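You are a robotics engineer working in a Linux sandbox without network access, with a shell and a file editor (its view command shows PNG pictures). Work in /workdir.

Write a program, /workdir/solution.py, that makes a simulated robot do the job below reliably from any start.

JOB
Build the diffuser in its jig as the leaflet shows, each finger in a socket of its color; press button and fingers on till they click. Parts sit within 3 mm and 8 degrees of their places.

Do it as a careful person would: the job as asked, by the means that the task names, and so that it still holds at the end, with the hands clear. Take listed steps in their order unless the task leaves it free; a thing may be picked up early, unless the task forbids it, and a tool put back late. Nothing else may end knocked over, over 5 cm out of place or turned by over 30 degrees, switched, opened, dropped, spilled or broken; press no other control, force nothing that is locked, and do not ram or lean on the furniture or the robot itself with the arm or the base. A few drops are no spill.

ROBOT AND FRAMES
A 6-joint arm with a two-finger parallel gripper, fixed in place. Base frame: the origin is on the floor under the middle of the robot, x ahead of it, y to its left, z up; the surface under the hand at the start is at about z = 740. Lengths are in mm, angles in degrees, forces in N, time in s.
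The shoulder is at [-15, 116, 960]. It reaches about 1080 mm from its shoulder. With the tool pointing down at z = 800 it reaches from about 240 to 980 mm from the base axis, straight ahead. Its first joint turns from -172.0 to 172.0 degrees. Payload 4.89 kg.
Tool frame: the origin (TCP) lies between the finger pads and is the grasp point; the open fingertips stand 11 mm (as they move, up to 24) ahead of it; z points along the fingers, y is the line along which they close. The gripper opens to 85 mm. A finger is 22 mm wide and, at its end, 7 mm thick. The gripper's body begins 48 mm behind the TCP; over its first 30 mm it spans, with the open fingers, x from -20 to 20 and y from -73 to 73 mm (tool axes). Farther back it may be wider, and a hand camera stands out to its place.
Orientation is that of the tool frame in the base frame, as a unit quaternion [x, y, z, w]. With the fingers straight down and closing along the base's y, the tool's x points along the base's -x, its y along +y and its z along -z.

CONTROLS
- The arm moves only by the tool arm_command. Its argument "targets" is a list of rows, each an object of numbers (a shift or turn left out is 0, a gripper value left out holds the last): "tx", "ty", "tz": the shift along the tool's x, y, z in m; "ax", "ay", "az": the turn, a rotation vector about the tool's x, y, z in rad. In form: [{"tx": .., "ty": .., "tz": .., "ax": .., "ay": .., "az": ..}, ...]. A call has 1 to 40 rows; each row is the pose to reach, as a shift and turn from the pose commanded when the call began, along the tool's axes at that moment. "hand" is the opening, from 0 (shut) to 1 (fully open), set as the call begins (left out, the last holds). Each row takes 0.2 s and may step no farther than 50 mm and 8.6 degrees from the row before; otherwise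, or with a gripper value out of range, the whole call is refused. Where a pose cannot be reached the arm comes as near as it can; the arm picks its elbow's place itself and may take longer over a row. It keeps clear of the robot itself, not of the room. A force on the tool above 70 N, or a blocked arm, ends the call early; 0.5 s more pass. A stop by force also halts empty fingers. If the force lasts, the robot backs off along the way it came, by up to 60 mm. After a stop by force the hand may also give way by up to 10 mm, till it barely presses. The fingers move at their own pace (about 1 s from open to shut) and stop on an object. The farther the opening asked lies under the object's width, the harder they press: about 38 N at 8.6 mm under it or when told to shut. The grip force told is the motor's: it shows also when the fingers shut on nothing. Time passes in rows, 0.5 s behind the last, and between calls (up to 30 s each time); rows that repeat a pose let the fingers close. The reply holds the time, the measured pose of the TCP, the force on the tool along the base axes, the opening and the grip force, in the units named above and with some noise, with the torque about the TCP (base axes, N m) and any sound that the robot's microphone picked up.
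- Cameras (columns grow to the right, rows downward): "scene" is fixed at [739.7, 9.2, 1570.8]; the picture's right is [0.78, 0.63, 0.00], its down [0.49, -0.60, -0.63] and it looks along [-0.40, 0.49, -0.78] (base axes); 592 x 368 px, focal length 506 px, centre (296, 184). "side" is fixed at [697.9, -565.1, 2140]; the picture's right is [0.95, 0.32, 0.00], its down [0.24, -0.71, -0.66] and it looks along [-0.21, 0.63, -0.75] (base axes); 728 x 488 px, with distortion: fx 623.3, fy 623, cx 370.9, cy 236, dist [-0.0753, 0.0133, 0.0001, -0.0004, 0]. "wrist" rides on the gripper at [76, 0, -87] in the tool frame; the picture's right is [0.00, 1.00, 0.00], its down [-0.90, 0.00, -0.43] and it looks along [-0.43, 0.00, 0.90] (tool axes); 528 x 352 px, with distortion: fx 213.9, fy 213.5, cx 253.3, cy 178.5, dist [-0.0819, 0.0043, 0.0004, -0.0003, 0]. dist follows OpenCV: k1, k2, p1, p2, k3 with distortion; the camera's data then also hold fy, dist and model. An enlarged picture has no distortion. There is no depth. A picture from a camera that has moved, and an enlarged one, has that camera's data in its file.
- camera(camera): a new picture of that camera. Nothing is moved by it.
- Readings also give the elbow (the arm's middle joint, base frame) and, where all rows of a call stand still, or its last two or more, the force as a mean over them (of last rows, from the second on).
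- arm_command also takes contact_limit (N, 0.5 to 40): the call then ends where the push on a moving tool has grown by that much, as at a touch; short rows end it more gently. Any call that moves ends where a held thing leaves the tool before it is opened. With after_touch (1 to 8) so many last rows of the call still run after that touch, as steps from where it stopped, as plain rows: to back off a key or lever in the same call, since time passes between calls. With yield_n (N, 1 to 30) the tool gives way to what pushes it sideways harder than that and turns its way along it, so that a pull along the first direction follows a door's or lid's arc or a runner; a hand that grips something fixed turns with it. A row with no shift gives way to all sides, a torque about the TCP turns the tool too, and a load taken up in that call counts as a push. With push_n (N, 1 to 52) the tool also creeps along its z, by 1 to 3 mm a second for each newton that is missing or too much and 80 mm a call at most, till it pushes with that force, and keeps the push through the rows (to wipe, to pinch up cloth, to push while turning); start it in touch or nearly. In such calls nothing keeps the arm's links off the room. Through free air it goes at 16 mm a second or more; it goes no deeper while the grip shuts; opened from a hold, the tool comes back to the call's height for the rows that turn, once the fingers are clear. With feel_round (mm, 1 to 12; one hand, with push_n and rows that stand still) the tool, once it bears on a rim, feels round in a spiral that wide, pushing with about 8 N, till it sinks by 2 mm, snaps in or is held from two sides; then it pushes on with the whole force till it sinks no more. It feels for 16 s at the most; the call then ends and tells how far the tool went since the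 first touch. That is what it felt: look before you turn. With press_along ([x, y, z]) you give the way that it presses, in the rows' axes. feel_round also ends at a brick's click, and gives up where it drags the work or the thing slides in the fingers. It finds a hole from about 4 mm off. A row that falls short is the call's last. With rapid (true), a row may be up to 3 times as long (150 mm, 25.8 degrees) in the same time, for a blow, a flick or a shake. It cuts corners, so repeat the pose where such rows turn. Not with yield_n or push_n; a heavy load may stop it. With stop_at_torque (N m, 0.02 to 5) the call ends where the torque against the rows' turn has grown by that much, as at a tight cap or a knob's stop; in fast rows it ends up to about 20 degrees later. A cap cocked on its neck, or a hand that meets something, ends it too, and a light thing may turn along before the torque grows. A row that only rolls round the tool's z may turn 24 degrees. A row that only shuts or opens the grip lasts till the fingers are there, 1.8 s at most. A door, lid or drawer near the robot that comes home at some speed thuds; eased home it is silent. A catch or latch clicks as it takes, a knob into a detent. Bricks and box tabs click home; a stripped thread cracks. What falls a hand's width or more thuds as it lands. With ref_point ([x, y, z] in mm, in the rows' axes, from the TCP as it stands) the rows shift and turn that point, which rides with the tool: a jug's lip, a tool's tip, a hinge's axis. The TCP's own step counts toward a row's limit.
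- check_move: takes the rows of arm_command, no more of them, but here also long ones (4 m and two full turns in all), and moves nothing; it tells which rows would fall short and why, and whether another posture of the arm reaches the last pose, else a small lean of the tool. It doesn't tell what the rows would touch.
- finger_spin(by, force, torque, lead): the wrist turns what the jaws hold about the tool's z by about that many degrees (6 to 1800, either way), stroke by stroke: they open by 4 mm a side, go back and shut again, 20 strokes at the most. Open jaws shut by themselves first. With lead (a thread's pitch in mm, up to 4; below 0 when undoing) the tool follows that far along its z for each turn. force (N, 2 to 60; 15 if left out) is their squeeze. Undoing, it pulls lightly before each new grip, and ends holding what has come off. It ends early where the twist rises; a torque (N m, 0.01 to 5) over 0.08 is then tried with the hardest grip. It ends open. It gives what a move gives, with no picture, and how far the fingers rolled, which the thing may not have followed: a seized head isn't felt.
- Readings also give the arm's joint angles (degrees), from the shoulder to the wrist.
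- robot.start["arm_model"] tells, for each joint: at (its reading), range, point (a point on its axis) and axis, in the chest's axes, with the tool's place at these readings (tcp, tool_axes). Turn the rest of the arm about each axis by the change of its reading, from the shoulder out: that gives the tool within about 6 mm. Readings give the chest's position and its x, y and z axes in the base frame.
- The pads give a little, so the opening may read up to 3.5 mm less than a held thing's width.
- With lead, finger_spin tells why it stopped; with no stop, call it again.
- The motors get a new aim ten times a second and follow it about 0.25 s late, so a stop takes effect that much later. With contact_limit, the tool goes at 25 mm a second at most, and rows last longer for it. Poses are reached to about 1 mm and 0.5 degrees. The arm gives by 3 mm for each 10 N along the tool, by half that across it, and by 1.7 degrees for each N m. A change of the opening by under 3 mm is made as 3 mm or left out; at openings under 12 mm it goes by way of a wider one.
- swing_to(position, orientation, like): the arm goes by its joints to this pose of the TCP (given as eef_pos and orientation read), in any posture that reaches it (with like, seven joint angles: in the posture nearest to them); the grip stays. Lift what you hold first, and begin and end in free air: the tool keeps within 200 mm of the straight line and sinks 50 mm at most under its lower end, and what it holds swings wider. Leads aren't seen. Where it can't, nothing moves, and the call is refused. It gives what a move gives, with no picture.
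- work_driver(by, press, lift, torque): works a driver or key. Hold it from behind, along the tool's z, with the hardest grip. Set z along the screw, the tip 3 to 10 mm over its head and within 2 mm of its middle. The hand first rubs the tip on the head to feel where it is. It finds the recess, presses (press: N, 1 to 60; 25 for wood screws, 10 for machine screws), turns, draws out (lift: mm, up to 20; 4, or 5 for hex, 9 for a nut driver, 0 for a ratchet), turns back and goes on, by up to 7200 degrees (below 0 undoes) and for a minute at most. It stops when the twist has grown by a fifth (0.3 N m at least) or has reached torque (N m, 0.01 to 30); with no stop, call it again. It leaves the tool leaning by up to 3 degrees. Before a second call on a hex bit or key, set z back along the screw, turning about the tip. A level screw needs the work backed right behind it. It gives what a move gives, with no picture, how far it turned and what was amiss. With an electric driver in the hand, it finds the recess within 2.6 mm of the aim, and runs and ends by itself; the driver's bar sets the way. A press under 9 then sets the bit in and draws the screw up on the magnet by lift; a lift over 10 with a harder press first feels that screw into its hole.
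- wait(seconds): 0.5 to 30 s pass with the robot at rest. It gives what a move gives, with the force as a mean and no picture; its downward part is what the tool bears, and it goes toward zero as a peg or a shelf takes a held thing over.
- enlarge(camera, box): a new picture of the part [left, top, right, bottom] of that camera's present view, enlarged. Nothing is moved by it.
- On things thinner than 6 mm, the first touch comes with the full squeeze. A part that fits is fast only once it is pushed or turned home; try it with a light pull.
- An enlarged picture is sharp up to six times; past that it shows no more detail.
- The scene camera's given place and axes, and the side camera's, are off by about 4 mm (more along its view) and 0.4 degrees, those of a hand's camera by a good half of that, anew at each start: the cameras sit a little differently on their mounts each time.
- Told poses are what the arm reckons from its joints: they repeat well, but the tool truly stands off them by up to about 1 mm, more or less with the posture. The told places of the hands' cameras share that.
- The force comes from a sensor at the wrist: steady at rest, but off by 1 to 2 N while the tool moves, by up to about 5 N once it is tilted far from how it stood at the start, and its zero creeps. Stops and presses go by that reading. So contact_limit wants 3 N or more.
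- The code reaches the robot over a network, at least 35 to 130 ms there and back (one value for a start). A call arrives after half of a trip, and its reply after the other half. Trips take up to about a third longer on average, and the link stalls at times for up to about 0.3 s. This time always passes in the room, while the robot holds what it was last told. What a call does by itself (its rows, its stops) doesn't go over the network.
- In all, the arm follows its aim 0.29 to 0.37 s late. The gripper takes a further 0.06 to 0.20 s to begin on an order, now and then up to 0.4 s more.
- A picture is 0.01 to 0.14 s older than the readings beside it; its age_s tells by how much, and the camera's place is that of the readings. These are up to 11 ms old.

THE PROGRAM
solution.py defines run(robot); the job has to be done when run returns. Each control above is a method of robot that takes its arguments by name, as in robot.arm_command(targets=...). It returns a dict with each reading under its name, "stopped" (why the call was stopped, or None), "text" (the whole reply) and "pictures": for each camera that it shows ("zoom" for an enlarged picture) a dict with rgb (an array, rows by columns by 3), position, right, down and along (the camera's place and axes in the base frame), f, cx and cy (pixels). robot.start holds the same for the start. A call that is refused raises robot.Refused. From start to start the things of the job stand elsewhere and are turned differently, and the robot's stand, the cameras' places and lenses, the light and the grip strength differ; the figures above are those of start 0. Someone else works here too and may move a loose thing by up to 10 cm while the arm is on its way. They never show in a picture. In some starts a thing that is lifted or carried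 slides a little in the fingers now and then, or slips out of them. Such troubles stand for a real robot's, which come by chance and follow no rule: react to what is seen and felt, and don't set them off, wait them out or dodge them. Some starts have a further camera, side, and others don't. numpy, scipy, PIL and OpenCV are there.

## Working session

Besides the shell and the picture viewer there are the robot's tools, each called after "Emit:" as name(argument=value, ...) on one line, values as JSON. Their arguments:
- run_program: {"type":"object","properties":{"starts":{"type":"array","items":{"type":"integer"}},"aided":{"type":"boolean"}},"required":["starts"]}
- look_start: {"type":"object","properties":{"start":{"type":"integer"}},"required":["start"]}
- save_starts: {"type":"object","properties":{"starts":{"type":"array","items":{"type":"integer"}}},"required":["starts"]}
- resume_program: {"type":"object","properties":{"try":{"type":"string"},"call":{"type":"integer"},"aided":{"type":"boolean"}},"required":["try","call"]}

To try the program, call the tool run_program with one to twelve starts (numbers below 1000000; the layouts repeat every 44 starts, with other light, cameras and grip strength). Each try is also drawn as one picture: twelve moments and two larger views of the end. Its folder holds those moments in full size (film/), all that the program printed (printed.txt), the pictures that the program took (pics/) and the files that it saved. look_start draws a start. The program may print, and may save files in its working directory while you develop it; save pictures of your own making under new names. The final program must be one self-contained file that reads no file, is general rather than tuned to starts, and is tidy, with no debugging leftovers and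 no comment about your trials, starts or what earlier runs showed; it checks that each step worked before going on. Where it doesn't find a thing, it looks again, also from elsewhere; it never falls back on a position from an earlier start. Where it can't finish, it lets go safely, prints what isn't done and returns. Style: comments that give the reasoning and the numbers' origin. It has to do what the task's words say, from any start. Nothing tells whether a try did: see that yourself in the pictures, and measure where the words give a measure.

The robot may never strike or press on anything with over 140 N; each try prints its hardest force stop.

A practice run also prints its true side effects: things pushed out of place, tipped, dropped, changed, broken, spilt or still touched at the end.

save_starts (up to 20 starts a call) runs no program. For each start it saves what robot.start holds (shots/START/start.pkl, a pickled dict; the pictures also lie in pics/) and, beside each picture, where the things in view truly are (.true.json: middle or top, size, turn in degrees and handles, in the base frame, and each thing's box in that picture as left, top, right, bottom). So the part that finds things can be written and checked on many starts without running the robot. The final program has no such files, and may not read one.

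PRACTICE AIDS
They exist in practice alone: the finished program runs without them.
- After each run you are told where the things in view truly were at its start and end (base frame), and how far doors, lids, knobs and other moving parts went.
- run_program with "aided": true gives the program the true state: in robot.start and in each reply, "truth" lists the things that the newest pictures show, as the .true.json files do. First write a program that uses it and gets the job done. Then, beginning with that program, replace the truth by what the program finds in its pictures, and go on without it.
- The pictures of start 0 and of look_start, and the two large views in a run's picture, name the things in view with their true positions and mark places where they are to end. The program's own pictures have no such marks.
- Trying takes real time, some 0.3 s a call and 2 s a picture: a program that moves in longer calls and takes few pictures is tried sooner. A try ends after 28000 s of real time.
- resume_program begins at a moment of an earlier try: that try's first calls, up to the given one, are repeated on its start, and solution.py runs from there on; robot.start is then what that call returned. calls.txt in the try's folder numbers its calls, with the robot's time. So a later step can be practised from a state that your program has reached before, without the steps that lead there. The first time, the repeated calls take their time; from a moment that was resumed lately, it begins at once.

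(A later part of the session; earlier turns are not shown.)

```bash
cd /workdir/dev; cat src/10_head.py src/20_vision.py
```

```text
"""Builds the hair-dryer diffuser in its jig.

The leaflet's order is: bowl (it stands in the jig), air baffle over the post,
face plate, centre button, three long pink fingers, three short teal fingers.

The hand's camera does the measuring; it is first calibrated on the six holes
of the finger rack. Fingers lie on the bench but go in upright, so each one is
taken with a leaning hand, swung upright, stood in the rack, and taken again
from above for a straight push into its socket. One that leaves the hand no
room for that is first rolled clear or laid in the open.

Lengths are in mm, angles in degrees, forces in N. Sizes of parts and of the
station were measured in calibrated close-ups; sizes of the hand come from its
description and from photographs of it.
"""
import contextlib
import copy
import itertools
from dataclasses import dataclass, replace
from functools import cached_property, lru_cache, partial

import cv2
import numpy as np
from scipy import ndimage
from scipy.optimize import least_squares
from scipy.spatial.transform import Rotation

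UP = np.array([0.0, 0.0, 1.0])
NOMINAL_TABLE = 740.0       # from the task; refined by the calibration

# Heights are over the bench top.
RACK_TOP, RACK_HALF, RACK_HOLE = 12.0, np.array([41.0, 66.0]), 5.3
RACK_HOLES = np.array([(x, y, RACK_TOP) for y in (-50, 0, 50) for x in (25, -25)])
RIM_TOP, RIM_RADIUS, RIM_INSIDE, POST_TOP = 92.0, 61.4, 58.6, 112.0
PLATE_FACE, PLATE_RADIUS, SOCKET_CIRCLE, SOCKET_RING = 8.0, 58.5, 40.0, 9.4
PEG, FINGER_RADIUS, BUTTON_RADIUS = 8.0, 7.0, 11.0
# Height of each part's underside when it is home.
SEAT = {"baffle": 56.5, "plate": 79.0, "button": 101.5}
FACE_HOME = SEAT["plate"] + PLATE_FACE

# Outlines as (height, radius). A finger's heights count from its shoulder.
FINGER_PEG = {"pink": [(-8, 3.1), (-6.5, 4.4), (0, 4.4)],
              "teal": [(-8, 2.1), (-6.5, 3.4), (0, 3.4)]}
FINGER_BODY = {"pink": [(0, 6.9), (12, 6.9), (24, 5.9), (34, 4.7), (35.6, 3.1)],
               "teal": [(0, 6.9), (11.5, 6.9), (18, 5.7), (23.7, 4.1), (24.7, 2.6)]}
BUTTON_BODY = [(0, 10.8), (13.5, 11), (16.3, 9), (17.4, 0.5)]
# The long finger rests on its taper, tip down; the short one lies level.
FINGER_DIP = {"pink": 5.0, "teal": 0.0}
FINGER_TOP = {colour: body[-1][0] for colour, body in FINGER_BODY.items()}
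DISCS, FINGERS = ("baffle", "plate"), ("pink", "teal")
ORDER = DISCS + ("button",) + FINGERS
# Height of the middle of each part, peg included.
MIDDLE = {"baffle": 12.5, "plate": 11.0, "button": 8.7, **{c: (FINGER_TOP[c] - PEG) / 2 for c in FINGERS}}
# What the pads close on in an upright part: its width, and how low they may go (3 to 4 mm
# over the flange or floor).
HUB = {"baffle": (16, 6.5), "plate": (24, 11.0), "button": (22, 3.5), "pink": (14, 3.0), "teal": (14, 3.0)}
# Things as obstacles: tubes about their axis, as (bottom, top, inner radius, outer radius).
# The bowl is a cone on a collar, so it overhangs the bench. Its post has a shoulder for the baffle.
SOLIDS = {"bowl": [(0, 35, 0, 41), (35, 45, 33, 41), (45, 55, 41, 49), (55, 65, 48, 56),
                   (65, SEAT["plate"], 53, RIM_RADIUS), (65, RIM_TOP, RIM_INSIDE, RIM_RADIUS),
                   (0, SEAT["baffle"], 0, 7), (0, POST_TOP, 0, 4)],
          "baffle": [(0, 3, 0, 24), (3, 25, 0, 8)],
          "plate": [(0, PLATE_FACE, 0, PLATE_RADIUS), (PLATE_FACE, 22, 0, 12)],
          "button": [(0, 17.4, 0, BUTTON_RADIUS)],
          **{c: [(-PEG, 0, 0, FINGER_PEG[c][-1][1]), (0, FINGER_TOP[c], 0, FINGER_RADIUS)] for c in FINGERS}}
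NAMES = {"baffle": "air baffle", "plate": "face plate", "button": "centre button",
         "pink": "long finger", "teal": "short finger"}


class Setback(Exception):
    """A step did not work out; it may be tried again."""


class GiveUp(Exception):
    """The job cannot be finished."""


def heading(angle):
    return np.array([np.cos(np.radians(angle)), np.sin(np.radians(angle)), 0.0])


def bearing(vector):
    return float(np.degrees(np.arctan2(vector[1], vector[0])))


def wrap(angle, period=360.0):
    return (angle + period / 2) % period - period / 2


def norm(vectors):
    return np.linalg.norm(vectors, axis=-1)


def angle_between(a, b):
    return float(np.degrees(np.arctan2(norm(np.cross(a, b)), a @ b)))


def turn(degrees):
    return Rotation.from_rotvec(np.radians(degrees)).as_matrix()


def level(point, z):
    return np.array([point[0], point[1], z], float)


# ---------------------------------------------------------------- pictures

class View:
    """A picture with its camera; mount is the camera's shift and turn from its told pose."""

    def __init__(self, picture, mount=np.zeros(6), white=np.ones(3)):
        self.told_p = np.array(picture["position"], float)
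        axes = np.array([picture["right"], picture["down"], picture["along"]], float).T
        self.told_R = Rotation.from_matrix(axes).as_matrix()
        self.focal = np.array([picture["f"], picture.get("fy") or picture["f"]], float)
        self.centre = np.array([picture["cx"], picture["cy"]], float)
        self.dist = picture.get("dist")
        self.rgb = (np.asarray(picture["rgb"]) / white).astype(np.float32)
        self.burnt = 250 / white        # the camera clips at 255, give or take its grain
        self.size = np.array(self.rgb.shape[1::-1])
        self.remount(mount)

    def remount(self, mount):
        self.p = self.told_p + self.told_R @ mount[:3]
        self.R = self.told_R @ turn(mount[3:])

    def depth(self, points):
        return (points - self.p) @ self.R[:, 2]

    def project(self, points):
        local = (points - self.p) @ self.R
        x, y = np.moveaxis(local[..., :2] / np.maximum(local[..., 2:], 1e-3), -1, 0)
        if self.dist is not None:
            k1, k2, p1, p2, k3 = self.dist
            rr = np.minimum(x * x + y * y, 3.5)     # the lens model folds back farther out
            k = 1 + k1 * rr + k2 * rr ** 2 + k3 * rr ** 3
            x, y = (x * k + 2 * p1 * x * y + p2 * (rr + 2 * x * x),
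                    y * k + 2 * p2 * x * y + p1 * (rr + 2 * y * y))
        return self.centre + self.focal * np.stack([x, y], -1)

    def shows(self, points, margin=0.0):
        pixel = self.project(points)
        return ((pixel > margin) & (pixel < self.size - margin)).all(-1)

    def sample(self, pixels):
        """Colours at a grid of pixel positions; NaN outside the picture."""
        x, y = np.moveaxis(np.clip(pixels - 0.5, -9, 9999).astype(np.float32), -1, 0)
        return cv2.remap(self.rgb, x.copy(), y.copy(), cv2.INTER_LINEAR, borderValue=(np.nan,) * 3)

    def silhouette(self, points):
        """The mask of a convex body."""
        hull = cv2.convexHull(np.rint(np.clip(self.project(points), -5e3, 5e3)).astype(np.int32))
        return cv2.fillConvexPoly(np.zeros(self.rgb.shape[:2], np.uint8), hull, 1) > 0

    def blank(self, points):
        self.rgb[self.silhouette(points)] = np.nan

    def without(self, bodies, rim=2.0):
        """A copy with these bodies (their points) and a rim round them taken out."""
        view = copy.deepcopy(self)
        for points in bodies:
            view.blank(swollen(points, rim))
        return view

    def from_above(self, centre, half, step):
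        """The level plane through centre, to scale: its colours and its points."""
        ticks = np.arange(-half, half + step / 2, step)
        x, y = np.meshgrid(ticks, ticks)
        points = centre + np.stack([x, y, 0 * x], -1)
        return self.sample(self.project(points)), points


def swollen(points, rim):
    return np.concatenate([points + shift for shift in rim * np.r_[np.eye(3), -np.eye(3)]])


def tone(rgb, name):
    """How much of a part's colour a pixel has. Pink is told from the red box by its blue."""
    r, g, b = np.moveaxis(rgb, -1, 0)
    if name == "pink":
        return np.minimum(r - g, 3 * (b - g))
    if name == "teal":
        return np.minimum(g - r, b - r)
    return -g       # "dark"


def purity(rgb, name):
    """Tone apart from brightness: about 0.27 on a finger, under 0.05 on bench and mats."""
    return np.nan_to_num(tone(rgb, name) / (rgb.sum(-1) + 0.1))


def could_be(rgb, kind):
    """Pixels of a finger's colour; or pale enough for the baffle in the bowl, which is under 0.4 all over."""
    return purity(rgb, kind) > 0.12 if kind in FINGERS else np.nan_to_num(rgb[..., 1]) > 0.42


def disc(radius):
    return cv2.getStructuringElement(cv2.MORPH_ELLIPSE, (2 * round(radius) + 1,) * 2)


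def blobs(mask, points, smallest, largest):
    """The points of each connected patch whose area (mm2) lies within the limits."""
    labels, _ = ndimage.label(mask)
    cell = norm(points[0, 1] - points[0, 0]) ** 2
    found = []
    for number, window in enumerate(ndimage.find_objects(labels), 1):
        patch = points[window][labels[window] == number]
        if smallest <= len(patch) * cell <= largest:
            found.append(patch)
    return found


def dark_spots(rgb, points, across, ratio):
    """Mask of spots up to so many mm across that are darker than all round them."""
    step = norm(points[0, 1] - points[0, 0])
    green = cv2.GaussianBlur(np.nan_to_num(rgb[..., 1]), (0, 0), 0.7)
    ground = cv2.morphologyEx(green, cv2.MORPH_CLOSE, disc(across / 2 / step))
    return (green < ratio * ground) & np.isfinite(rgb[..., 1])


# ------------------------------------------------------ fitting the models

def lathe(profile, at=(0.0, 0.0)):
    """Points on the circles of a round piece about the z axis."""
    angle = np.linspace(0, 2 * np.pi, 72, endpoint=False)
    return np.concatenate([np.c_[at[0] + r * np.cos(angle), at[1] + r * np.sin(angle), z + 0 * angle]
                           for z, r in profile])


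def socket_offset(index):
    """Socket 0 is pink and lies on the plate's x axis; the colours alternate."""
    return SOCKET_CIRCLE * heading(60 * index)


def socket_colour(index):
    return ("pink", "teal")[index % 2]


# A model is a list of convex pieces, each with the tone that is higher inside
# its outline than outside ("any" where that depends on what lies behind).
MODELS = {
    "hole": [(lathe([(0, RACK_HOLE)]), "dark")],
    "bowl": [(lathe([(RIM_TOP, RIM_INSIDE)]), "dark"), (lathe([(RIM_TOP, RIM_RADIUS)]), "any")],
    "baffle": [(lathe([(25, 4.5)]), "dark"), (lathe([(25, 8)]), "any"), (lathe([(0, 24), (3, 24)]), "any")],
    "baffle from below": [(lathe([(0, 4.5)]), "any"), (lathe([(0, 24), (3, 24)]), "any")],
    "button": [(lathe(BUTTON_BODY), "dark")],
    "plate": [(lathe([(PLATE_FACE, SOCKET_RING)], socket_offset(k)), socket_colour(k)) for k in range(6)],
    **{c: [(lathe(FINGER_PEG[c]), c), (lathe(FINGER_BODY[c]), c)] for c in FINGERS},
}


@dataclass(eq=False)
class Thing:
    """A part and its pose: p is the middle of its underside (a finger's shoulder), R's z its axis."""
    kind: str
    p: np.ndarray
    R: np.ndarray
    match: float = 0.0      # share of the model's outline that the picture confirmed

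    @property
    def axis(self):
        return self.R[:, 2]

    @property
    def upright(self):
        return self.axis[2] > 0.94

    @property
    def lean(self):
        return angle_between(self.axis, UP)

    @property
    def propped(self):
        """Is it a disc that has come to rest on something else than its underside?"""
        return self.kind in DISCS and self.lean > 4

    @property
    def middle(self):
        return self.place(MIDDLE[self.kind] * UP)

    def moved(self, change):
        """After a shift along and a turn about its own axes."""
        return Thing(self.kind, self.p + self.R @ change[:3], self.R @ turn(change[3:]))

    def place(self, points):
        return self.p + points @ self.R.T

    def own(self, points):
        """Points in its own coordinates."""
        return (points - self.p) @ self.R

    def carried_by(self, tool):
        """From the tool's coordinates to the room's."""
        return Thing(self.kind, tool.place(self.p), tool.R @ self.R, self.match)

    def seen_from(self, tool):
        """From the room's coordinates to the tool's."""
        return Thing(self.kind, tool.own(self.p), tool.R.T @ self.R, self.match)


def outline(view, thing):
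    """Points along the model's visible outline: (own coordinates, outward normals, tone) a piece."""
    pieces = MODELS["baffle from below" if thing.kind == "baffle" and thing.own(view.p)[2] < 0 else thing.kind]
    pixels = [view.project(thing.place(points)).astype(np.float32) for points, _ in pieces]
    hulls = [cv2.convexHull(pixel, returnPoints=False)[:, 0] for pixel in pixels]
    scale = view.focal[0] / view.depth(thing.p)
    for k, (points, name) in enumerate(pieces):
        loop = np.append(hulls[k], hulls[k][0])
        edges = np.diff(pixels[k][loop], axis=0)
        run = np.append(0, np.cumsum(norm(edges)))
        at = np.linspace(0, run[-1], int(np.clip(run[-1] / scale / 0.8, 24, 120)), endpoint=False)
        own = np.stack([np.interp(at, run, column) for column in points[loop].T], -1)
        edge = edges[np.searchsorted(run, at, "right") - 1]
        normals = np.c_[edge[:, 1], -edge[:, 0]] / norm(edge)[:, None]
        pixel = view.project(thing.place(own))
        normals *= np.sign(((pixel - pixel.mean(0)) * normals).sum(1))[:, None]
        keep = np.ones(len(own), bool)
        if thing.kind in FINGERS:           # peg and body each cover a stretch of the other
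            other = pixels[1 - k][hulls[1 - k]]
            keep = np.array([cv2.pointPolygonTest(other, tuple(u), True) < -0.4 * scale for u in pixel])
        if keep.any():
            yield own[keep], normals[keep], name


def find_edges(view, thing, span):
    """Seeks the picture's edge within span mm of each outline point.

    Gives the points, their normals, the edge pixels, px per mm, which are real edges,
    and which are in sight at all.
    """
    found = []
    offsets = np.arange(-span - 1, span + 1.01, 0.05)
    for own, normals, name in outline(view, thing):
        world = thing.place(own)
        scale = view.focal[0] / view.depth(world)
        line = view.project(world)[:, None] + (normals * scale[:, None])[:, None] * offsets[:, None]
        colours = view.sample(line)
        blur = max(0.2, 1.2 / scale.mean()) / 0.05
        change = partial(ndimage.gaussian_filter1d, sigma=blur, axis=1, order=1)
        # White on white may burn out in all channels but one, or in all.
        slope = abs(change(colours)).max(-1) if name == "any" else -change(tone(colours, name))
        in_sight = np.isfinite(slope[:, len(offsets) // 2]) & ~(colours > view.burnt).all((1, 2))
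        slope = np.nan_to_num(slope)
        peaks = (slope[:, 1:-1] >= slope[:, :-2]) & (slope[:, 1:-1] > slope[:, 2:])
        best = 1 + (slope[:, 1:-1] * peaks * np.exp(-0.5 * (offsets[1:-1] / span) ** 2)).argmax(1)
        rows = np.arange(len(own))
        # An edge is a step of at least 3.5 % of the bench's white; grain stays under that.
        step = slope[rows, best] * blur * np.sqrt(2 * np.pi)
        found.append((own, normals, line[rows, best], scale, in_sight & (step > 0.035), in_sight))
    return [np.concatenate(column) for column in zip(*found)]


def track(views, guess, freedom, spans=(3.0, 1.5, 0.8, 0.6)):
    """Fits a thing's outline to the pictures' edges.

    freedom is how far the guess may be off: mm along, then degrees about, its own axes.
    """
    change, freedom = np.zeros(6), np.array(freedom, float)
    for span in spans:
        edges = [find_edges(view, guess.moved(change), span) for view in views]
        real, in_sight = (np.concatenate([e[k] for e in edges]) for k in (4, 5))

        def gaps(trial):
            thing = guess.moved(trial)
            return np.concatenate([((view.project(thing.place(own)) - seen) * normals).sum(1) / scale
                                   for view, (own, normals, seen, scale, _, _) in zip(views, edges)])

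        def errors(trial):
            # Far edges belong to something else and count for less and less. Neighbouring
            # points err alike, so each is trusted to 0.5 mm only against the guess.
            gap, soft = gaps(trial)[real], span / 3
            return np.append(np.sign(gap) * soft * np.sqrt(np.log1p((gap / soft) ** 2)) / 0.5,
                             trial / freedom)

        change = least_squares(errors, change, x_scale=np.minimum(freedom, 1), max_nfev=15).x
    thing = guess.moved(change)
    thing.match = float(np.sum(real & (abs(gaps(change)) < 0.4)) / max(in_sight.sum(), len(real) / 4))
    return thing


# Freedoms of a thing that stands, of a plate, of a finger that lies (its x is down), and of anything.
STANDING, FLAT = (9, 9, 0.1, 0.1, 0.1, 0.1), (9, 9, 0.1, 0.1, 0.1, 20)
LYING, FREE = (0.1, 9, 9, 30, 0.2, 0.1), (9, 9, 9, 30, 30, 5)
# On the post; the button's one outline cannot tell height and lean as well.
ON_POST = {"baffle": (3, 3, 9, 3, 3, 0.1), "plate": (3, 3, 9, 3, 3, 9), "button": (2, 2, 0.1, 0.1, 0.1, 0.1)}


def resting_freedom(part):
    return FREE if part.propped else FLAT if part.kind == "plate" else STANDING if abs(part.axis[2]) > 0.94 else LYING


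def lying_finger(colour, shoulder, angle, floor):
    """A finger at rest on a floor, its tip toward angle."""
    dip = FINGER_DIP[colour]
    rise = FINGER_RADIUS * np.cos(np.radians(dip)) + FINGER_BODY[colour][1][0] * np.sin(np.radians(dip))
    return Thing(colour, level(shoulder, floor + rise), turn(angle * UP) @ turn([0, 90 + dip, 0]))


def floor_under(finger):
    """The floor that a finger would lie flat on."""
    return finger.p[2] - lying_finger(finger.kind, finger.p, 0, 0.0).p[2]


def lies_flat(finger):
    return abs(finger.lean - 90 - FINGER_DIP[finger.kind]) < 4


def part_along(kind, middle, axis):
    R = turn(bearing(axis) * UP) @ turn([0, angle_between(axis, UP), 0])
    return Thing(kind, middle - MIDDLE[kind] * R[:, 2], R)


def rest_poses(rough):
    """The ways in which a part that was spotted from afar may rest."""
    if rough.kind == "button":
        floor = level(rough.middle, solid_points(rough)[:, 2].min())
        return [Thing("button", floor, np.eye(3))] + [part_along("button", floor + BUTTON_RADIUS * UP, heading(angle))
                                                      for angle in range(0, 360, 30)]
    if rough.upright or rough.kind in DISCS:
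        return [rough]
    shoulder = rough.place(2 * MIDDLE[rough.kind] * UP)     # a finger's patch of colour can be read end for end
    return [rough, lying_finger(rough.kind, shoulder, bearing(-rough.axis), floor_under(rough))]


def best_rest_pose(view, rough):
    best = max((track([view], guess, resting_freedom(guess)) for guess in rest_poses(rough)), key=lambda fit: fit.match)
    if best.kind == "button" and best.upright:
        # On its dome it has much the same outline, but shows its bore, which is as wide as the rack's holes.
        bore = Thing("hole", best.place(2 * MIDDLE["button"] * UP), np.eye(3))
        if track([view], bore, ON_POST["button"]).match > 0.6:
            return track([view], part_along("button", best.middle, -UP), STANDING)
    return best


def as_balls(kind):
    """A finger or the baffle as a cluster of balls: their centres and radii."""
    if kind == "baffle":
        flange = lathe([(1.5, 20), (1.5, 13)])[::4]
        return np.r_[flange, np.outer((8, 14, 20), UP)], np.r_[np.full(len(flange), 4.5), 8, 8, 8]
    heights = np.linspace(-PEG + 3, FINGER_TOP[kind] - 3, 10)
    return np.outer(heights, UP), np.interp(heights, *np.transpose(FINGER_PEG[kind] + FINGER_BODY[kind]))


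def poses_from_silhouettes(views, rough):
    """Likely poses of a part that may stand, lie or lean any way, from views of two sides."""
    kind, patches = rough.kind, []
    for view in views:
        mask = ndimage.binary_opening(could_be(view.rgb, kind), disc(2))
        if not mask.any():
            return []
        labels, _ = ndimage.label(mask)
        pixels = np.argwhere(mask)[:, ::-1] + 0.5
        # The patch with the most pixels within a finger's length of where it is expected.
        reach = 25 * view.focal[0] / view.depth(rough.middle)
        weights = np.exp(-(norm(pixels - view.project(rough.middle)) / reach) ** 2)
        pixels = pixels[labels[mask] == np.bincount(labels[mask], weights).argmax()]
        patches.append(pixels[::len(pixels) // 200 + 1])
    means = np.array([patch.mean(0) for patch in patches])
    middle = least_squares(lambda p: np.ravel([view.project(p) for view in views] - means), rough.middle).x
    # The balls should cover the patches, and lie on them. The best guesses are scattered anew, ever less.
    centres, radii = as_balls(kind)
    random = np.random.default_rng(0)
    axes, middles = random.normal(size=(600, 3)), middle + random.normal(0, 2, (600, 3))
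    for spread in (0.3, 0.15, 0.08, 0.0):
        axes /= norm(axes)[:, None]
        guesses = [part_along(kind, *pair) for pair in zip(middles, axes)]
        balls = np.array([guess.place(centres) for guess in guesses])
        scores = 0
        for view, patch in zip(views, patches):
            pixels, scale = view.project(balls), view.focal[0] / view.depth(middle)
            gaps = norm(pixels[:, :, None] - patch) / scale
            colours = view.sample(pixels)
            scores += (gaps < radii[:, None] + 0.5).any(1).mean(1)
            scores += np.where(np.isfinite(colours[..., 0]), could_be(colours, kind), 0.7).mean(1)
        best = np.repeat(np.argsort(-scores)[:20], 30)
        axes = axes[best] + random.normal(0, spread, (600, 3))
        middles = middles[best] + random.normal(0, 12 * spread, (600, 3))
    # End for end, a finger has much the same outline; so has the baffle turned over about its flange.
    pivot = centres[0, 2] if kind == "baffle" else MIDDLE[kind]
    likely = [guesses[k] for k in best[:301:150]]
    return likely + [guess.moved(np.array([0, 0, 2 * pivot, 180, 0, 0])) for guess in likely]
```

```bash
cd /workdir/dev; cat src/25_spotting.py src/30_arm.py
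```

```text
# ------------------------------------------------- spotting things from afar

def spot_rack(view, table, robot_at):
    """The rack, a 2 x 3 grid of holes in a board paler than its mat, or None."""
    middle = view.p + view.R[:, 2] * (table + RACK_TOP - view.p[2]) / view.R[2, 2]
    step = max(0.8, 0.7 * view.depth(middle) / view.focal[0])
    rgb, points = view.from_above(middle, 400 * step, step)
    spots = np.reshape([patch.mean(0) for patch in blobs(dark_spots(rgb, points, 24, 0.75), points, 35, 260)], (-1, 3))
    board = np.array([(x, y, RACK_TOP) for x in (-33, 0, 33) for y in (-60, -25, 25, 60)])
    around = np.array([(x, y, 0) for x in (-56, 0, 56) for y in (-82, -25, 25, 82) if x or abs(y) > 80])
    best, best_score = None, 0.0
    for a, b in zip(*np.nonzero(abs(norm(spots[:, None] - spots) - 50) < 4)):
        R = turn((bearing(spots[b] - spots[a]) - 90) * UP)
        if R[:, 1] @ (spots[a] - robot_at) < 0:     # its y axis is the one that leads away from the robot
            continue
        for hole in RACK_HOLES[:4]:
            rack = Thing("rack", spots[a] - R @ hole, R)
            gaps = norm(rack.place(RACK_HOLES)[:, None] - spots)
            hits = gaps.min(1) < 5
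            if hits.sum() < 4:                      # fingers may stand in a hole or two
                continue
            pale, dim = (np.nan_to_num(view.sample(view.project(rack.place(grid))[None])[0, :, 1])
                         for grid in (board, around))
            contrast = np.percentile(pale, 20) / (np.median(dim) + 1e-3)
            score = hits.sum() + min(contrast, 2)
            if contrast > 1.25 and score > best_score:
                seen, own = spots[gaps.argmin(1)][hits], RACK_HOLES[hits]
                twist = np.sum(((seen - seen.mean(0)) @ [1, 1j, 0]) * np.conj((own - own.mean(0)) @ [1, 1j, 0]))
                R_fit = turn(np.degrees(np.angle(twist)) * UP)
                best, best_score = Thing("rack", seen.mean(0) - R_fit @ own.mean(0), R_fit), score
    return best


def spot_plates(rgb, points, floor):
    """Plates, by their ring of pink and teal sockets 40 mm apart."""
    rings = {colour: np.reshape([patch.mean(0) for patch in blobs(purity(rgb, colour) > 0.1, points, 70, 340)], (-1, 3))
             for colour in FINGERS}
    found = []
    for pink in rings["pink"]:
        for teal in rings["teal"][abs(norm(rings["teal"] - pink) - SOCKET_CIRCLE) < 4]:
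            for side in (120, -120):
                angle = bearing(teal - pink) + side
                plate = Thing("plate", level(pink - SOCKET_CIRCLE * heading(angle), floor), turn(angle * UP))
                hits = sum(norm((rings[socket_colour(k)] - plate.place(socket_offset(k)))[:, :2]).min() < 6
                           for k in range(6))
                if hits >= 4 and all(norm(other.p - plate.p) > 30 for other in found):
                    found.append(plate)
    return found


def spot_propped_plates(view, table):
    """Plates that lean on something. From any side, the teal rings lie opposite the pink ones."""
    pixels = np.dstack(np.meshgrid(*map(np.arange, view.size))) + 0.5
    pink, teal = (np.reshape([patch.mean(0) for patch in blobs(purity(view.rgb, colour) > 0.1, pixels, 25, 9999)], (-1, 2))
                  for colour in FINGERS)
    sockets = np.array([socket_offset(k) + PLATE_FACE * UP for k in (0, 2, 4, 3, 5, 1)])
    fits = []
    for three in map(np.array, itertools.combinations(pink, 3) if len(teal) else ()):
        three = three[::1 if np.linalg.det(three[1:] - three[0]) < 0 else -1]      # anticlockwise: seen from its face
        size = norm(three - three.mean(0)).max()
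        gaps = norm((2 * three.mean(0) - three)[:, None] - teal)
        if gaps.min(1).max() < 0.3 * size and len(set(gaps.argmin(1))) == 3:      # perspective shifts them a little
            rings = np.r_[three, teal[gaps.argmin(1)]]
            for R, p in zip(*cv2.solvePnPGeneric(sockets, (rings - view.centre) / view.focal, np.eye(3), None,
                                                 flags=cv2.SOLVEPNP_IPPE)[1:3]):
                plate = Thing("plate", view.p + view.R @ p[:, 0], view.R @ cv2.Rodrigues(R)[0])
                fits.append((norm(view.project(plate.place(sockets)) - rings).max() / size, plate))
    # The leaflet's pictures of it are smaller than life, so they seem to lie under the bench.
    plates = [track([view], plate, FREE) for miss, plate in fits if miss < 0.08 and plate.p[2] > table - 10]
    return [plate for plate in sorted(plates, key=lambda plate: plate.match)[-1:] if plate.propped and plate.match > 0.6]


@lru_cache(maxsize=None)
def finger_stencil(colour, angle):
    """A lying finger from above at 1 px a mm, shoulder in the middle: positive on it, negative round it."""
    shape = np.zeros((81, 81), np.uint8)
    finger = lying_finger(colour, np.zeros(3), angle, 0.0)
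    for points, _ in MODELS[colour]:
        corners = np.rint((finger.place(points)[:, :2] + 40) * 16).astype(np.int32)
        cv2.fillConvexPoly(shape, cv2.convexHull(corners), 1, shift=4)
    border = cv2.dilate(shape, disc(3)) - shape
    return ((shape - 0.6 * border) / shape.sum()).astype(np.float32)


def spot_fingers(rgb, points, colour, floor, least=0.55):
    """Lying fingers in a top view at 1 px a mm. A patch may hold several that touch."""
    labels, _ = ndimage.label(could_be(rgb, colour))
    found = []
    for number, window in enumerate(ndimage.find_objects(labels), 1):
        window = tuple(slice(max(side.start - 5, 0), side.stop + 5) for side in window)
        mask, places = (labels[window] == number).astype(np.float32), points[window]
        while 150 < mask.sum() < 1900:      # from half a short finger to three long ones
            scores = [cv2.filter2D(mask, -1, finger_stencil(colour, angle), borderType=cv2.BORDER_CONSTANT)
                      for angle in range(0, 360, 10)]
            k, row, column = np.unravel_index(np.argmax(scores), np.shape(scores))
            if scores[k][row, column] < least:
                break
            found.append(lying_finger(colour, places[row, column], 10 * k, floor))
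            mask[distance_to(found[-1], places) < 2] = 0
    return found


def spot_strays(rgb, points, floor, smallest):
    """Patches of a finger's colour of any shape; each is taken for a finger on its peg for now."""
    return [Thing(colour, level(patch.mean(0), floor + PEG), np.eye(3)) for colour in FINGERS
            for patch in blobs(ndimage.binary_opening(could_be(rgb, colour), disc(2)), points, smallest, 1200)]


def socket_filled(view, socket):
    """An empty socket has a dark mouth in its coloured ring; a finger covers it."""
    mouth, ring = (np.nanmedian(tone(view.sample(view.project(socket.place(lathe([(0, radius)])))[None]), socket.kind))
                   for radius in (1.0, SOCKET_RING - 1))
    return bool(mouth > 0.4 * ring)


def spot_standing_fingers(view, holes):
    """Fingers that stand in these holes: their colour shows all along the axis."""
    found = []
    for hole in holes:
        for colour in FINGERS:
            pixels = view.project(hole + np.linspace(0, FINGER_TOP[colour], 8)[:, None] * UP)
            if np.mean(could_be(view.sample(pixels[None]), colour)) > 0.8:
                found.append(Thing(colour, hole, np.eye(3)))
    return found


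def spot_buttons(rgb, points, floor):
    """A grey patch with paler or more coloured ground all round it. Its gloss can be as bright as the mat."""
    smooth = cv2.GaussianBlur(rgb, (0, 0), 1.0)
    pale, coloured = smooth[..., 1], np.ptp(smooth, axis=-1) / (smooth.mean(-1) + 0.1)      # about 0.13 on the mat
    # In any pose the patch is over 12 mm across; seen aslant it reaches up to 18 mm from its middle.
    palest, most_coloured = (cv2.dilate(np.nan_to_num(layer, nan=9), disc(6)) for layer in (pale, coloured))
    rows, columns = np.nonzero((palest < 0.85) & (most_coloured < 0.11))
    ring = np.rint(lathe([(0, 18)])[::4, :2]).astype(int) + 18
    ground = [np.pad(layer, 18, constant_values=np.nan)[rows + ring[:, :1], columns + ring[:, 1:]]
              for layer in (pale, coloured)]
    differs = (ground[0] > 1.25 * palest[rows, columns]) | (ground[1] > most_coloured[rows, columns] + 0.05)
    mask = np.zeros(pale.shape, bool)
    mask[rows, columns] = differs.sum(0) >= 0.8 * np.maximum(np.isfinite(ground[0]).sum(0), 10)
    return [Thing("button", level(patch.mean(0), floor), np.eye(3)) for patch in blobs(mask, points, 12, 300)]


def spot_baffles(rgb, points, floor):
    """The baffle shows best by its dark bore (64 mm2) in a pale hub."""
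    colourless = np.maximum(purity(rgb, "pink"), purity(rgb, "teal")) < 0.12
    mask = dark_spots(rgb, points, 13, 0.5) & ndimage.binary_erosion(colourless, disc(4))
    return [Thing("baffle", level(patch.mean(0), floor), np.eye(3)) for patch in blobs(mask, points, 30, 100)
            if norm(patch - patch.mean(0)).max() < 1.6 * np.sqrt(len(patch) / np.pi)]       # about round


def box_distance(excess):
    """Signed distance from a box, given by how much points exceed it along each axis."""
    return norm(np.maximum(excess, 0)) + np.minimum(excess.max(-1), 0)


def distance_to(thing, points):
    own = thing.own(points)
    r, z = norm(own[..., :2]), own[..., 2]
    return np.min([box_distance(np.stack([np.maximum(r - outer, inner - r) if inner else r - outer,
                                          np.maximum(bottom - z, z - top)], -1))
                   for bottom, top, inner, outer in SOLIDS[thing.kind]], axis=0)


def extents(kind):
    """A part's bottom and top along its axis, and its greatest width."""
    return SOLIDS[kind][0][0], SOLIDS[kind][-1][1], 2 * max(outer for *_, outer in SOLIDS[kind])


def solid_points(thing):
    return thing.place(lathe([(z, outer) for bottom, top, _, outer in SOLIDS[thing.kind] for z in (bottom, top)])[::3])


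# ------------------------------------------------------------ hand and arm

FULL_OPENING, PAD_HALF = 85.0, 11.0
CAMERA_AT = np.array([75.7, 0.0, -87.0])
TIP_LINE = 0.06     # the fingertips show from 3.5 degrees under the camera's axis on


@dataclass(frozen=True, eq=False)
class Pose:
    """A tool pose with the closing line level.

    yaw is the heading of the camera's side; it is not wrapped, so that a move
    never turns through the last joint's stop. tilt swings the fingers toward
    that heading, which lifts the camera.
    """
    p: np.ndarray
    yaw: float
    tilt: float = 0.0

    @cached_property
    def R(self):
        ahead = heading(self.yaw)
        return np.c_[ahead, np.cross(-UP, ahead), -UP] @ turn([0, self.tilt, 0])

    def shifted(self, shift):
        return Pose(self.p + shift, self.yaw, self.tilt)

    def at(self, point):
        return Pose(np.array(point, float), self.yaw, self.tilt)

    def place(self, points):
        return self.p + points @ self.R.T

    def own(self, points):
        return (points - self.p) @ self.R

    def line_to(self, goal, step=45.0, angle=8.0):
        """Evenly spaced poses up to goal; the defaults stay under a row's 50 mm and 8.6 degrees."""
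        swing = np.hypot(goal.yaw - self.yaw, goal.tilt - self.tilt)
        count = max(1, int(np.ceil(max(norm(goal.p - self.p) / step, swing / angle))))
        return [Pose(self.p + t * (goal.p - self.p), self.yaw + t * (goal.yaw - self.yaw),
                     self.tilt + t * (goal.tilt - self.tilt)) for t in np.arange(1, count + 1) / count]


def tip_lead(opening):
    """How far the fingertips stand ahead of the TCP; they swing on 57.5 mm links (checked by touch)."""
    return np.sqrt(57.5 ** 2 - (opening / 2 - 5.7) ** 2) - 33.4


def tip_drop(opening, tilt):
    """How far the pads' lowest corner lies under the TCP."""
    return tip_lead(opening) * np.cos(np.radians(tilt)) + PAD_HALF * abs(np.sin(np.radians(tilt)))


def box_points(low, high, spacing):
    ticks = [np.linspace(a, b, int(np.ceil((b - a) / spacing)) + 1) for a, b in zip(low, high)]
    return np.stack(np.meshgrid(*ticks), -1).reshape(-1, 3)


@lru_cache(maxsize=None)
def hand_points(opening):
    """Points over the hand's surface in tool coordinates: (the pads' ends, all the rest)."""
    gap, tip = opening / 2, tip_lead(opening)
    pad = box_points([-PAD_HALF, gap, tip - 8], [PAD_HALF, gap + 7, tip], 4)
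    # Sections of a finger as (z, half width, inner y, outer y), from pad to housing.
    sections = np.array([(tip - 8, 11, gap, gap + 14), (tip - 36, 12, gap, gap + 15),
                         (tip - 48, 20, gap, gap + 31), (-68, 20, 10, max(66, gap + 31)),
                         (-92, 20, 10, max(66, gap + 31))])
    links = []
    for z in np.arange(sections[0, 0], sections[-1, 0], -7):
        half, inner, outer = (np.interp(-z, -sections[:, 0], sections[:, k]) for k in (1, 2, 3))
        links += [(x, y, z) for x in (-half, 0, half) for y in (inner, (inner + outer) / 2, outer)]
    mirror = np.array([1, -1, 1])
    housing = lathe([(-64, 22)] + [(z, 39) for z in range(-85, -200, -22)])[::4]
    camera = CAMERA_AT + box_points([-14, -14, -27], [14, 14, 1], 14) @ turn([0, -25.5, 0]).T
    back_box = box_points([-58, -13, -122], [-36, 13, -72], 13)
    return np.r_[pad, pad * mirror], np.r_[links, links * mirror, housing, camera, back_box]


def jaw_points(opening):
    """Points that fill the space between the pads."""
    return box_points([-PAD_HALF, -opening / 2, tip_lead(opening) - 36], [PAD_HALF, opening / 2, tip_lead(opening)], 5)


class Linkage:
    """Closed-form reach of the elbow-up arm, with its lengths taken from the arm model."""

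    def __init__(self, start):
        model = start["arm_model"]
        chest = np.array(start["chest position"], float)
        points, tcp = chest + np.array(model["point"]), chest + np.array(model["tcp"])
        self.base = points[0]
        out, side = heading(model["at"][0]), heading(model["at"][0] + 90)
        flat = [np.array([(p - self.base) @ out, p[2]]) for p in points]
        self.upper, self.fore = norm(flat[3] - flat[1]), norm(flat[4] - flat[3])
        self.offset = (points[6] - self.base) @ side
        self.tool = (tcp - points[5]) @ np.array(model["tool_axes"])[2]
        wrist = tcp - self.tool * np.array(model["tool_axes"])[2]
        self.link = norm(wrist - points[5])

    def homeward(self, point):
        """The yaw with the last joint in mid-range: the camera faces the robot."""
        return bearing(point - self.base) + 172

    def wrist(self, pose):
        """Middles of the three wrist housings, or None if the pose is out of easy reach."""
        x, _, z = pose.R.T
        last = pose.p - self.tool * z
        spoke = (last - self.base)[:2]
        if norm(spoke) < 1.3 * self.offset:
            return None
        swing = bearing(spoke) - np.degrees(np.arcsin(self.offset / norm(spoke)))
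        side = heading(swing + 90)
        link = np.cross(side, z)
        if norm(link) < 0.45:       # within 27 degrees of the wrist's singular pose
            return None
        link /= norm(link)
        middle = last + self.link * link
        span = np.hypot((middle - self.base) @ heading(swing), middle[2] - self.base[2])
        bend = (span ** 2 - self.upper ** 2 - self.fore ** 2) / (2 * self.upper * self.fore)
        roll = np.degrees(np.arctan2(np.cross(link, x) @ z, link @ x))
        # The elbow's range is 2 to 164 degrees and the last joint's +-175; keep inside.
        if not np.cos(np.radians(152)) < bend < np.cos(np.radians(11)) or abs(roll) > 169:
            return None
        return np.array([last, middle, middle - self.offset * side])


class Arm:
    """Sends poses as rows and keeps track of the commanded pose that rows count from."""

    def __init__(self, robot):
        self.robot = robot
        self.reading = robot.start
        self.linkage = Linkage(robot.start)
        self.opening = self.width
        self.clicked = False
        self.pose = Pose(self.p, self.linkage.homeward(self.p))
        self.resume_from_reading()

    @property
    def p(self):
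        return np.array(self.reading["eef_pos"], float)

    @property
    def width(self):
        return float(self.reading["gripper_width"])

    @property
    def force(self):
        return np.array(self.reading["contact_force"], float)

    @property
    def tool(self):
        """The pose as read; it lies up to 1 mm off the commanded one."""
        return Thing("tool", self.p, Rotation.from_quat(self.reading["orientation"]).as_matrix())

    def resume_from_reading(self):
        self.R = self.tool.R
        yaw = self.pose.yaw + wrap(bearing(self.R[:, 1]) + 90 - self.pose.yaw)
        self.pose = Pose(self.p, yaw, float(np.degrees(np.arctan2(self.R[:, 2] @ heading(yaw), -self.R[2, 2]))))

    def rows(self, poses):
        return [dict(zip(("tx", "ty", "tz", "ax", "ay", "az"),
                         map(float, np.r_[(pose.p - self.pose.p) @ self.R / 1000,
                                          Rotation.from_matrix(self.R.T @ pose.R).as_rotvec()])))
                for pose in poses]

    def send(self, poses, **options):
        """Runs the poses; False if the arm was stopped or fell short on the way."""
        for first in range(0, len(poses), 40):
            part = poses[first:first + 40]
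            self.reading = self.robot.arm_command(targets=self.rows(part), **options)
            heard = [line for line in self.reading["text"].splitlines() if line.startswith("heard")]
            self.clicked |= any("snap" in line or "click" in line for line in heard)
            # A load bends the arm off its aim; without one, such a gap means that it fell short.
            short = norm(self.p - part[-1].p) > 8 and norm(self.force) < 6 and first + 40 >= len(poses)
            if self.reading["stopped"] or short or "out of reach" in self.reading["text"]:
                self.stopped_on(part)
                return False
            self.pose, self.R = part[-1], part[-1].R
        return True

    def stopped_on(self, poses):
        """After a touch the commanded pose lies on the rows' line, else it is the measured one."""
        way = poses[-1].p - self.pose.p
        if "lies on" in self.reading["text"] and norm(way) > 0:
            self.pose = self.pose.shifted(way * ((self.p - self.pose.p) @ way) / (way @ way))
        else:
            self.resume_from_reading()

    def set_hand(self, opening):
        """Opens to so many mm, or shuts with 0. The call lasts till the fingers are there."""
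        if opening == 0 or abs(opening - self.width) > 1:
            self.send([self.pose], hand=opening / FULL_OPENING)
        self.opening = self.width

    def slide(self, point, step=12.0):
        """A short straight move that ends at rest."""
        goal = self.pose.at(point)
        return self.send(self.pose.line_to(goal, step) + [goal])

    def feel(self, point, limit, step=5.0):
        """Goes straight toward point; True if it met a push of limit N on the way."""
        return not self.send(self.pose.line_to(self.pose.at(point), step), contact_limit=limit)

    def centre_on(self, point):
        """Takes out the sideways part of the arm's standing error, as far as joint friction lets it."""
        for _ in range(3):
            error = level(point - self.p, 0)
            if norm(error) < 0.55:
                break
            self.slide(self.pose.p + 0.8 * error)
```

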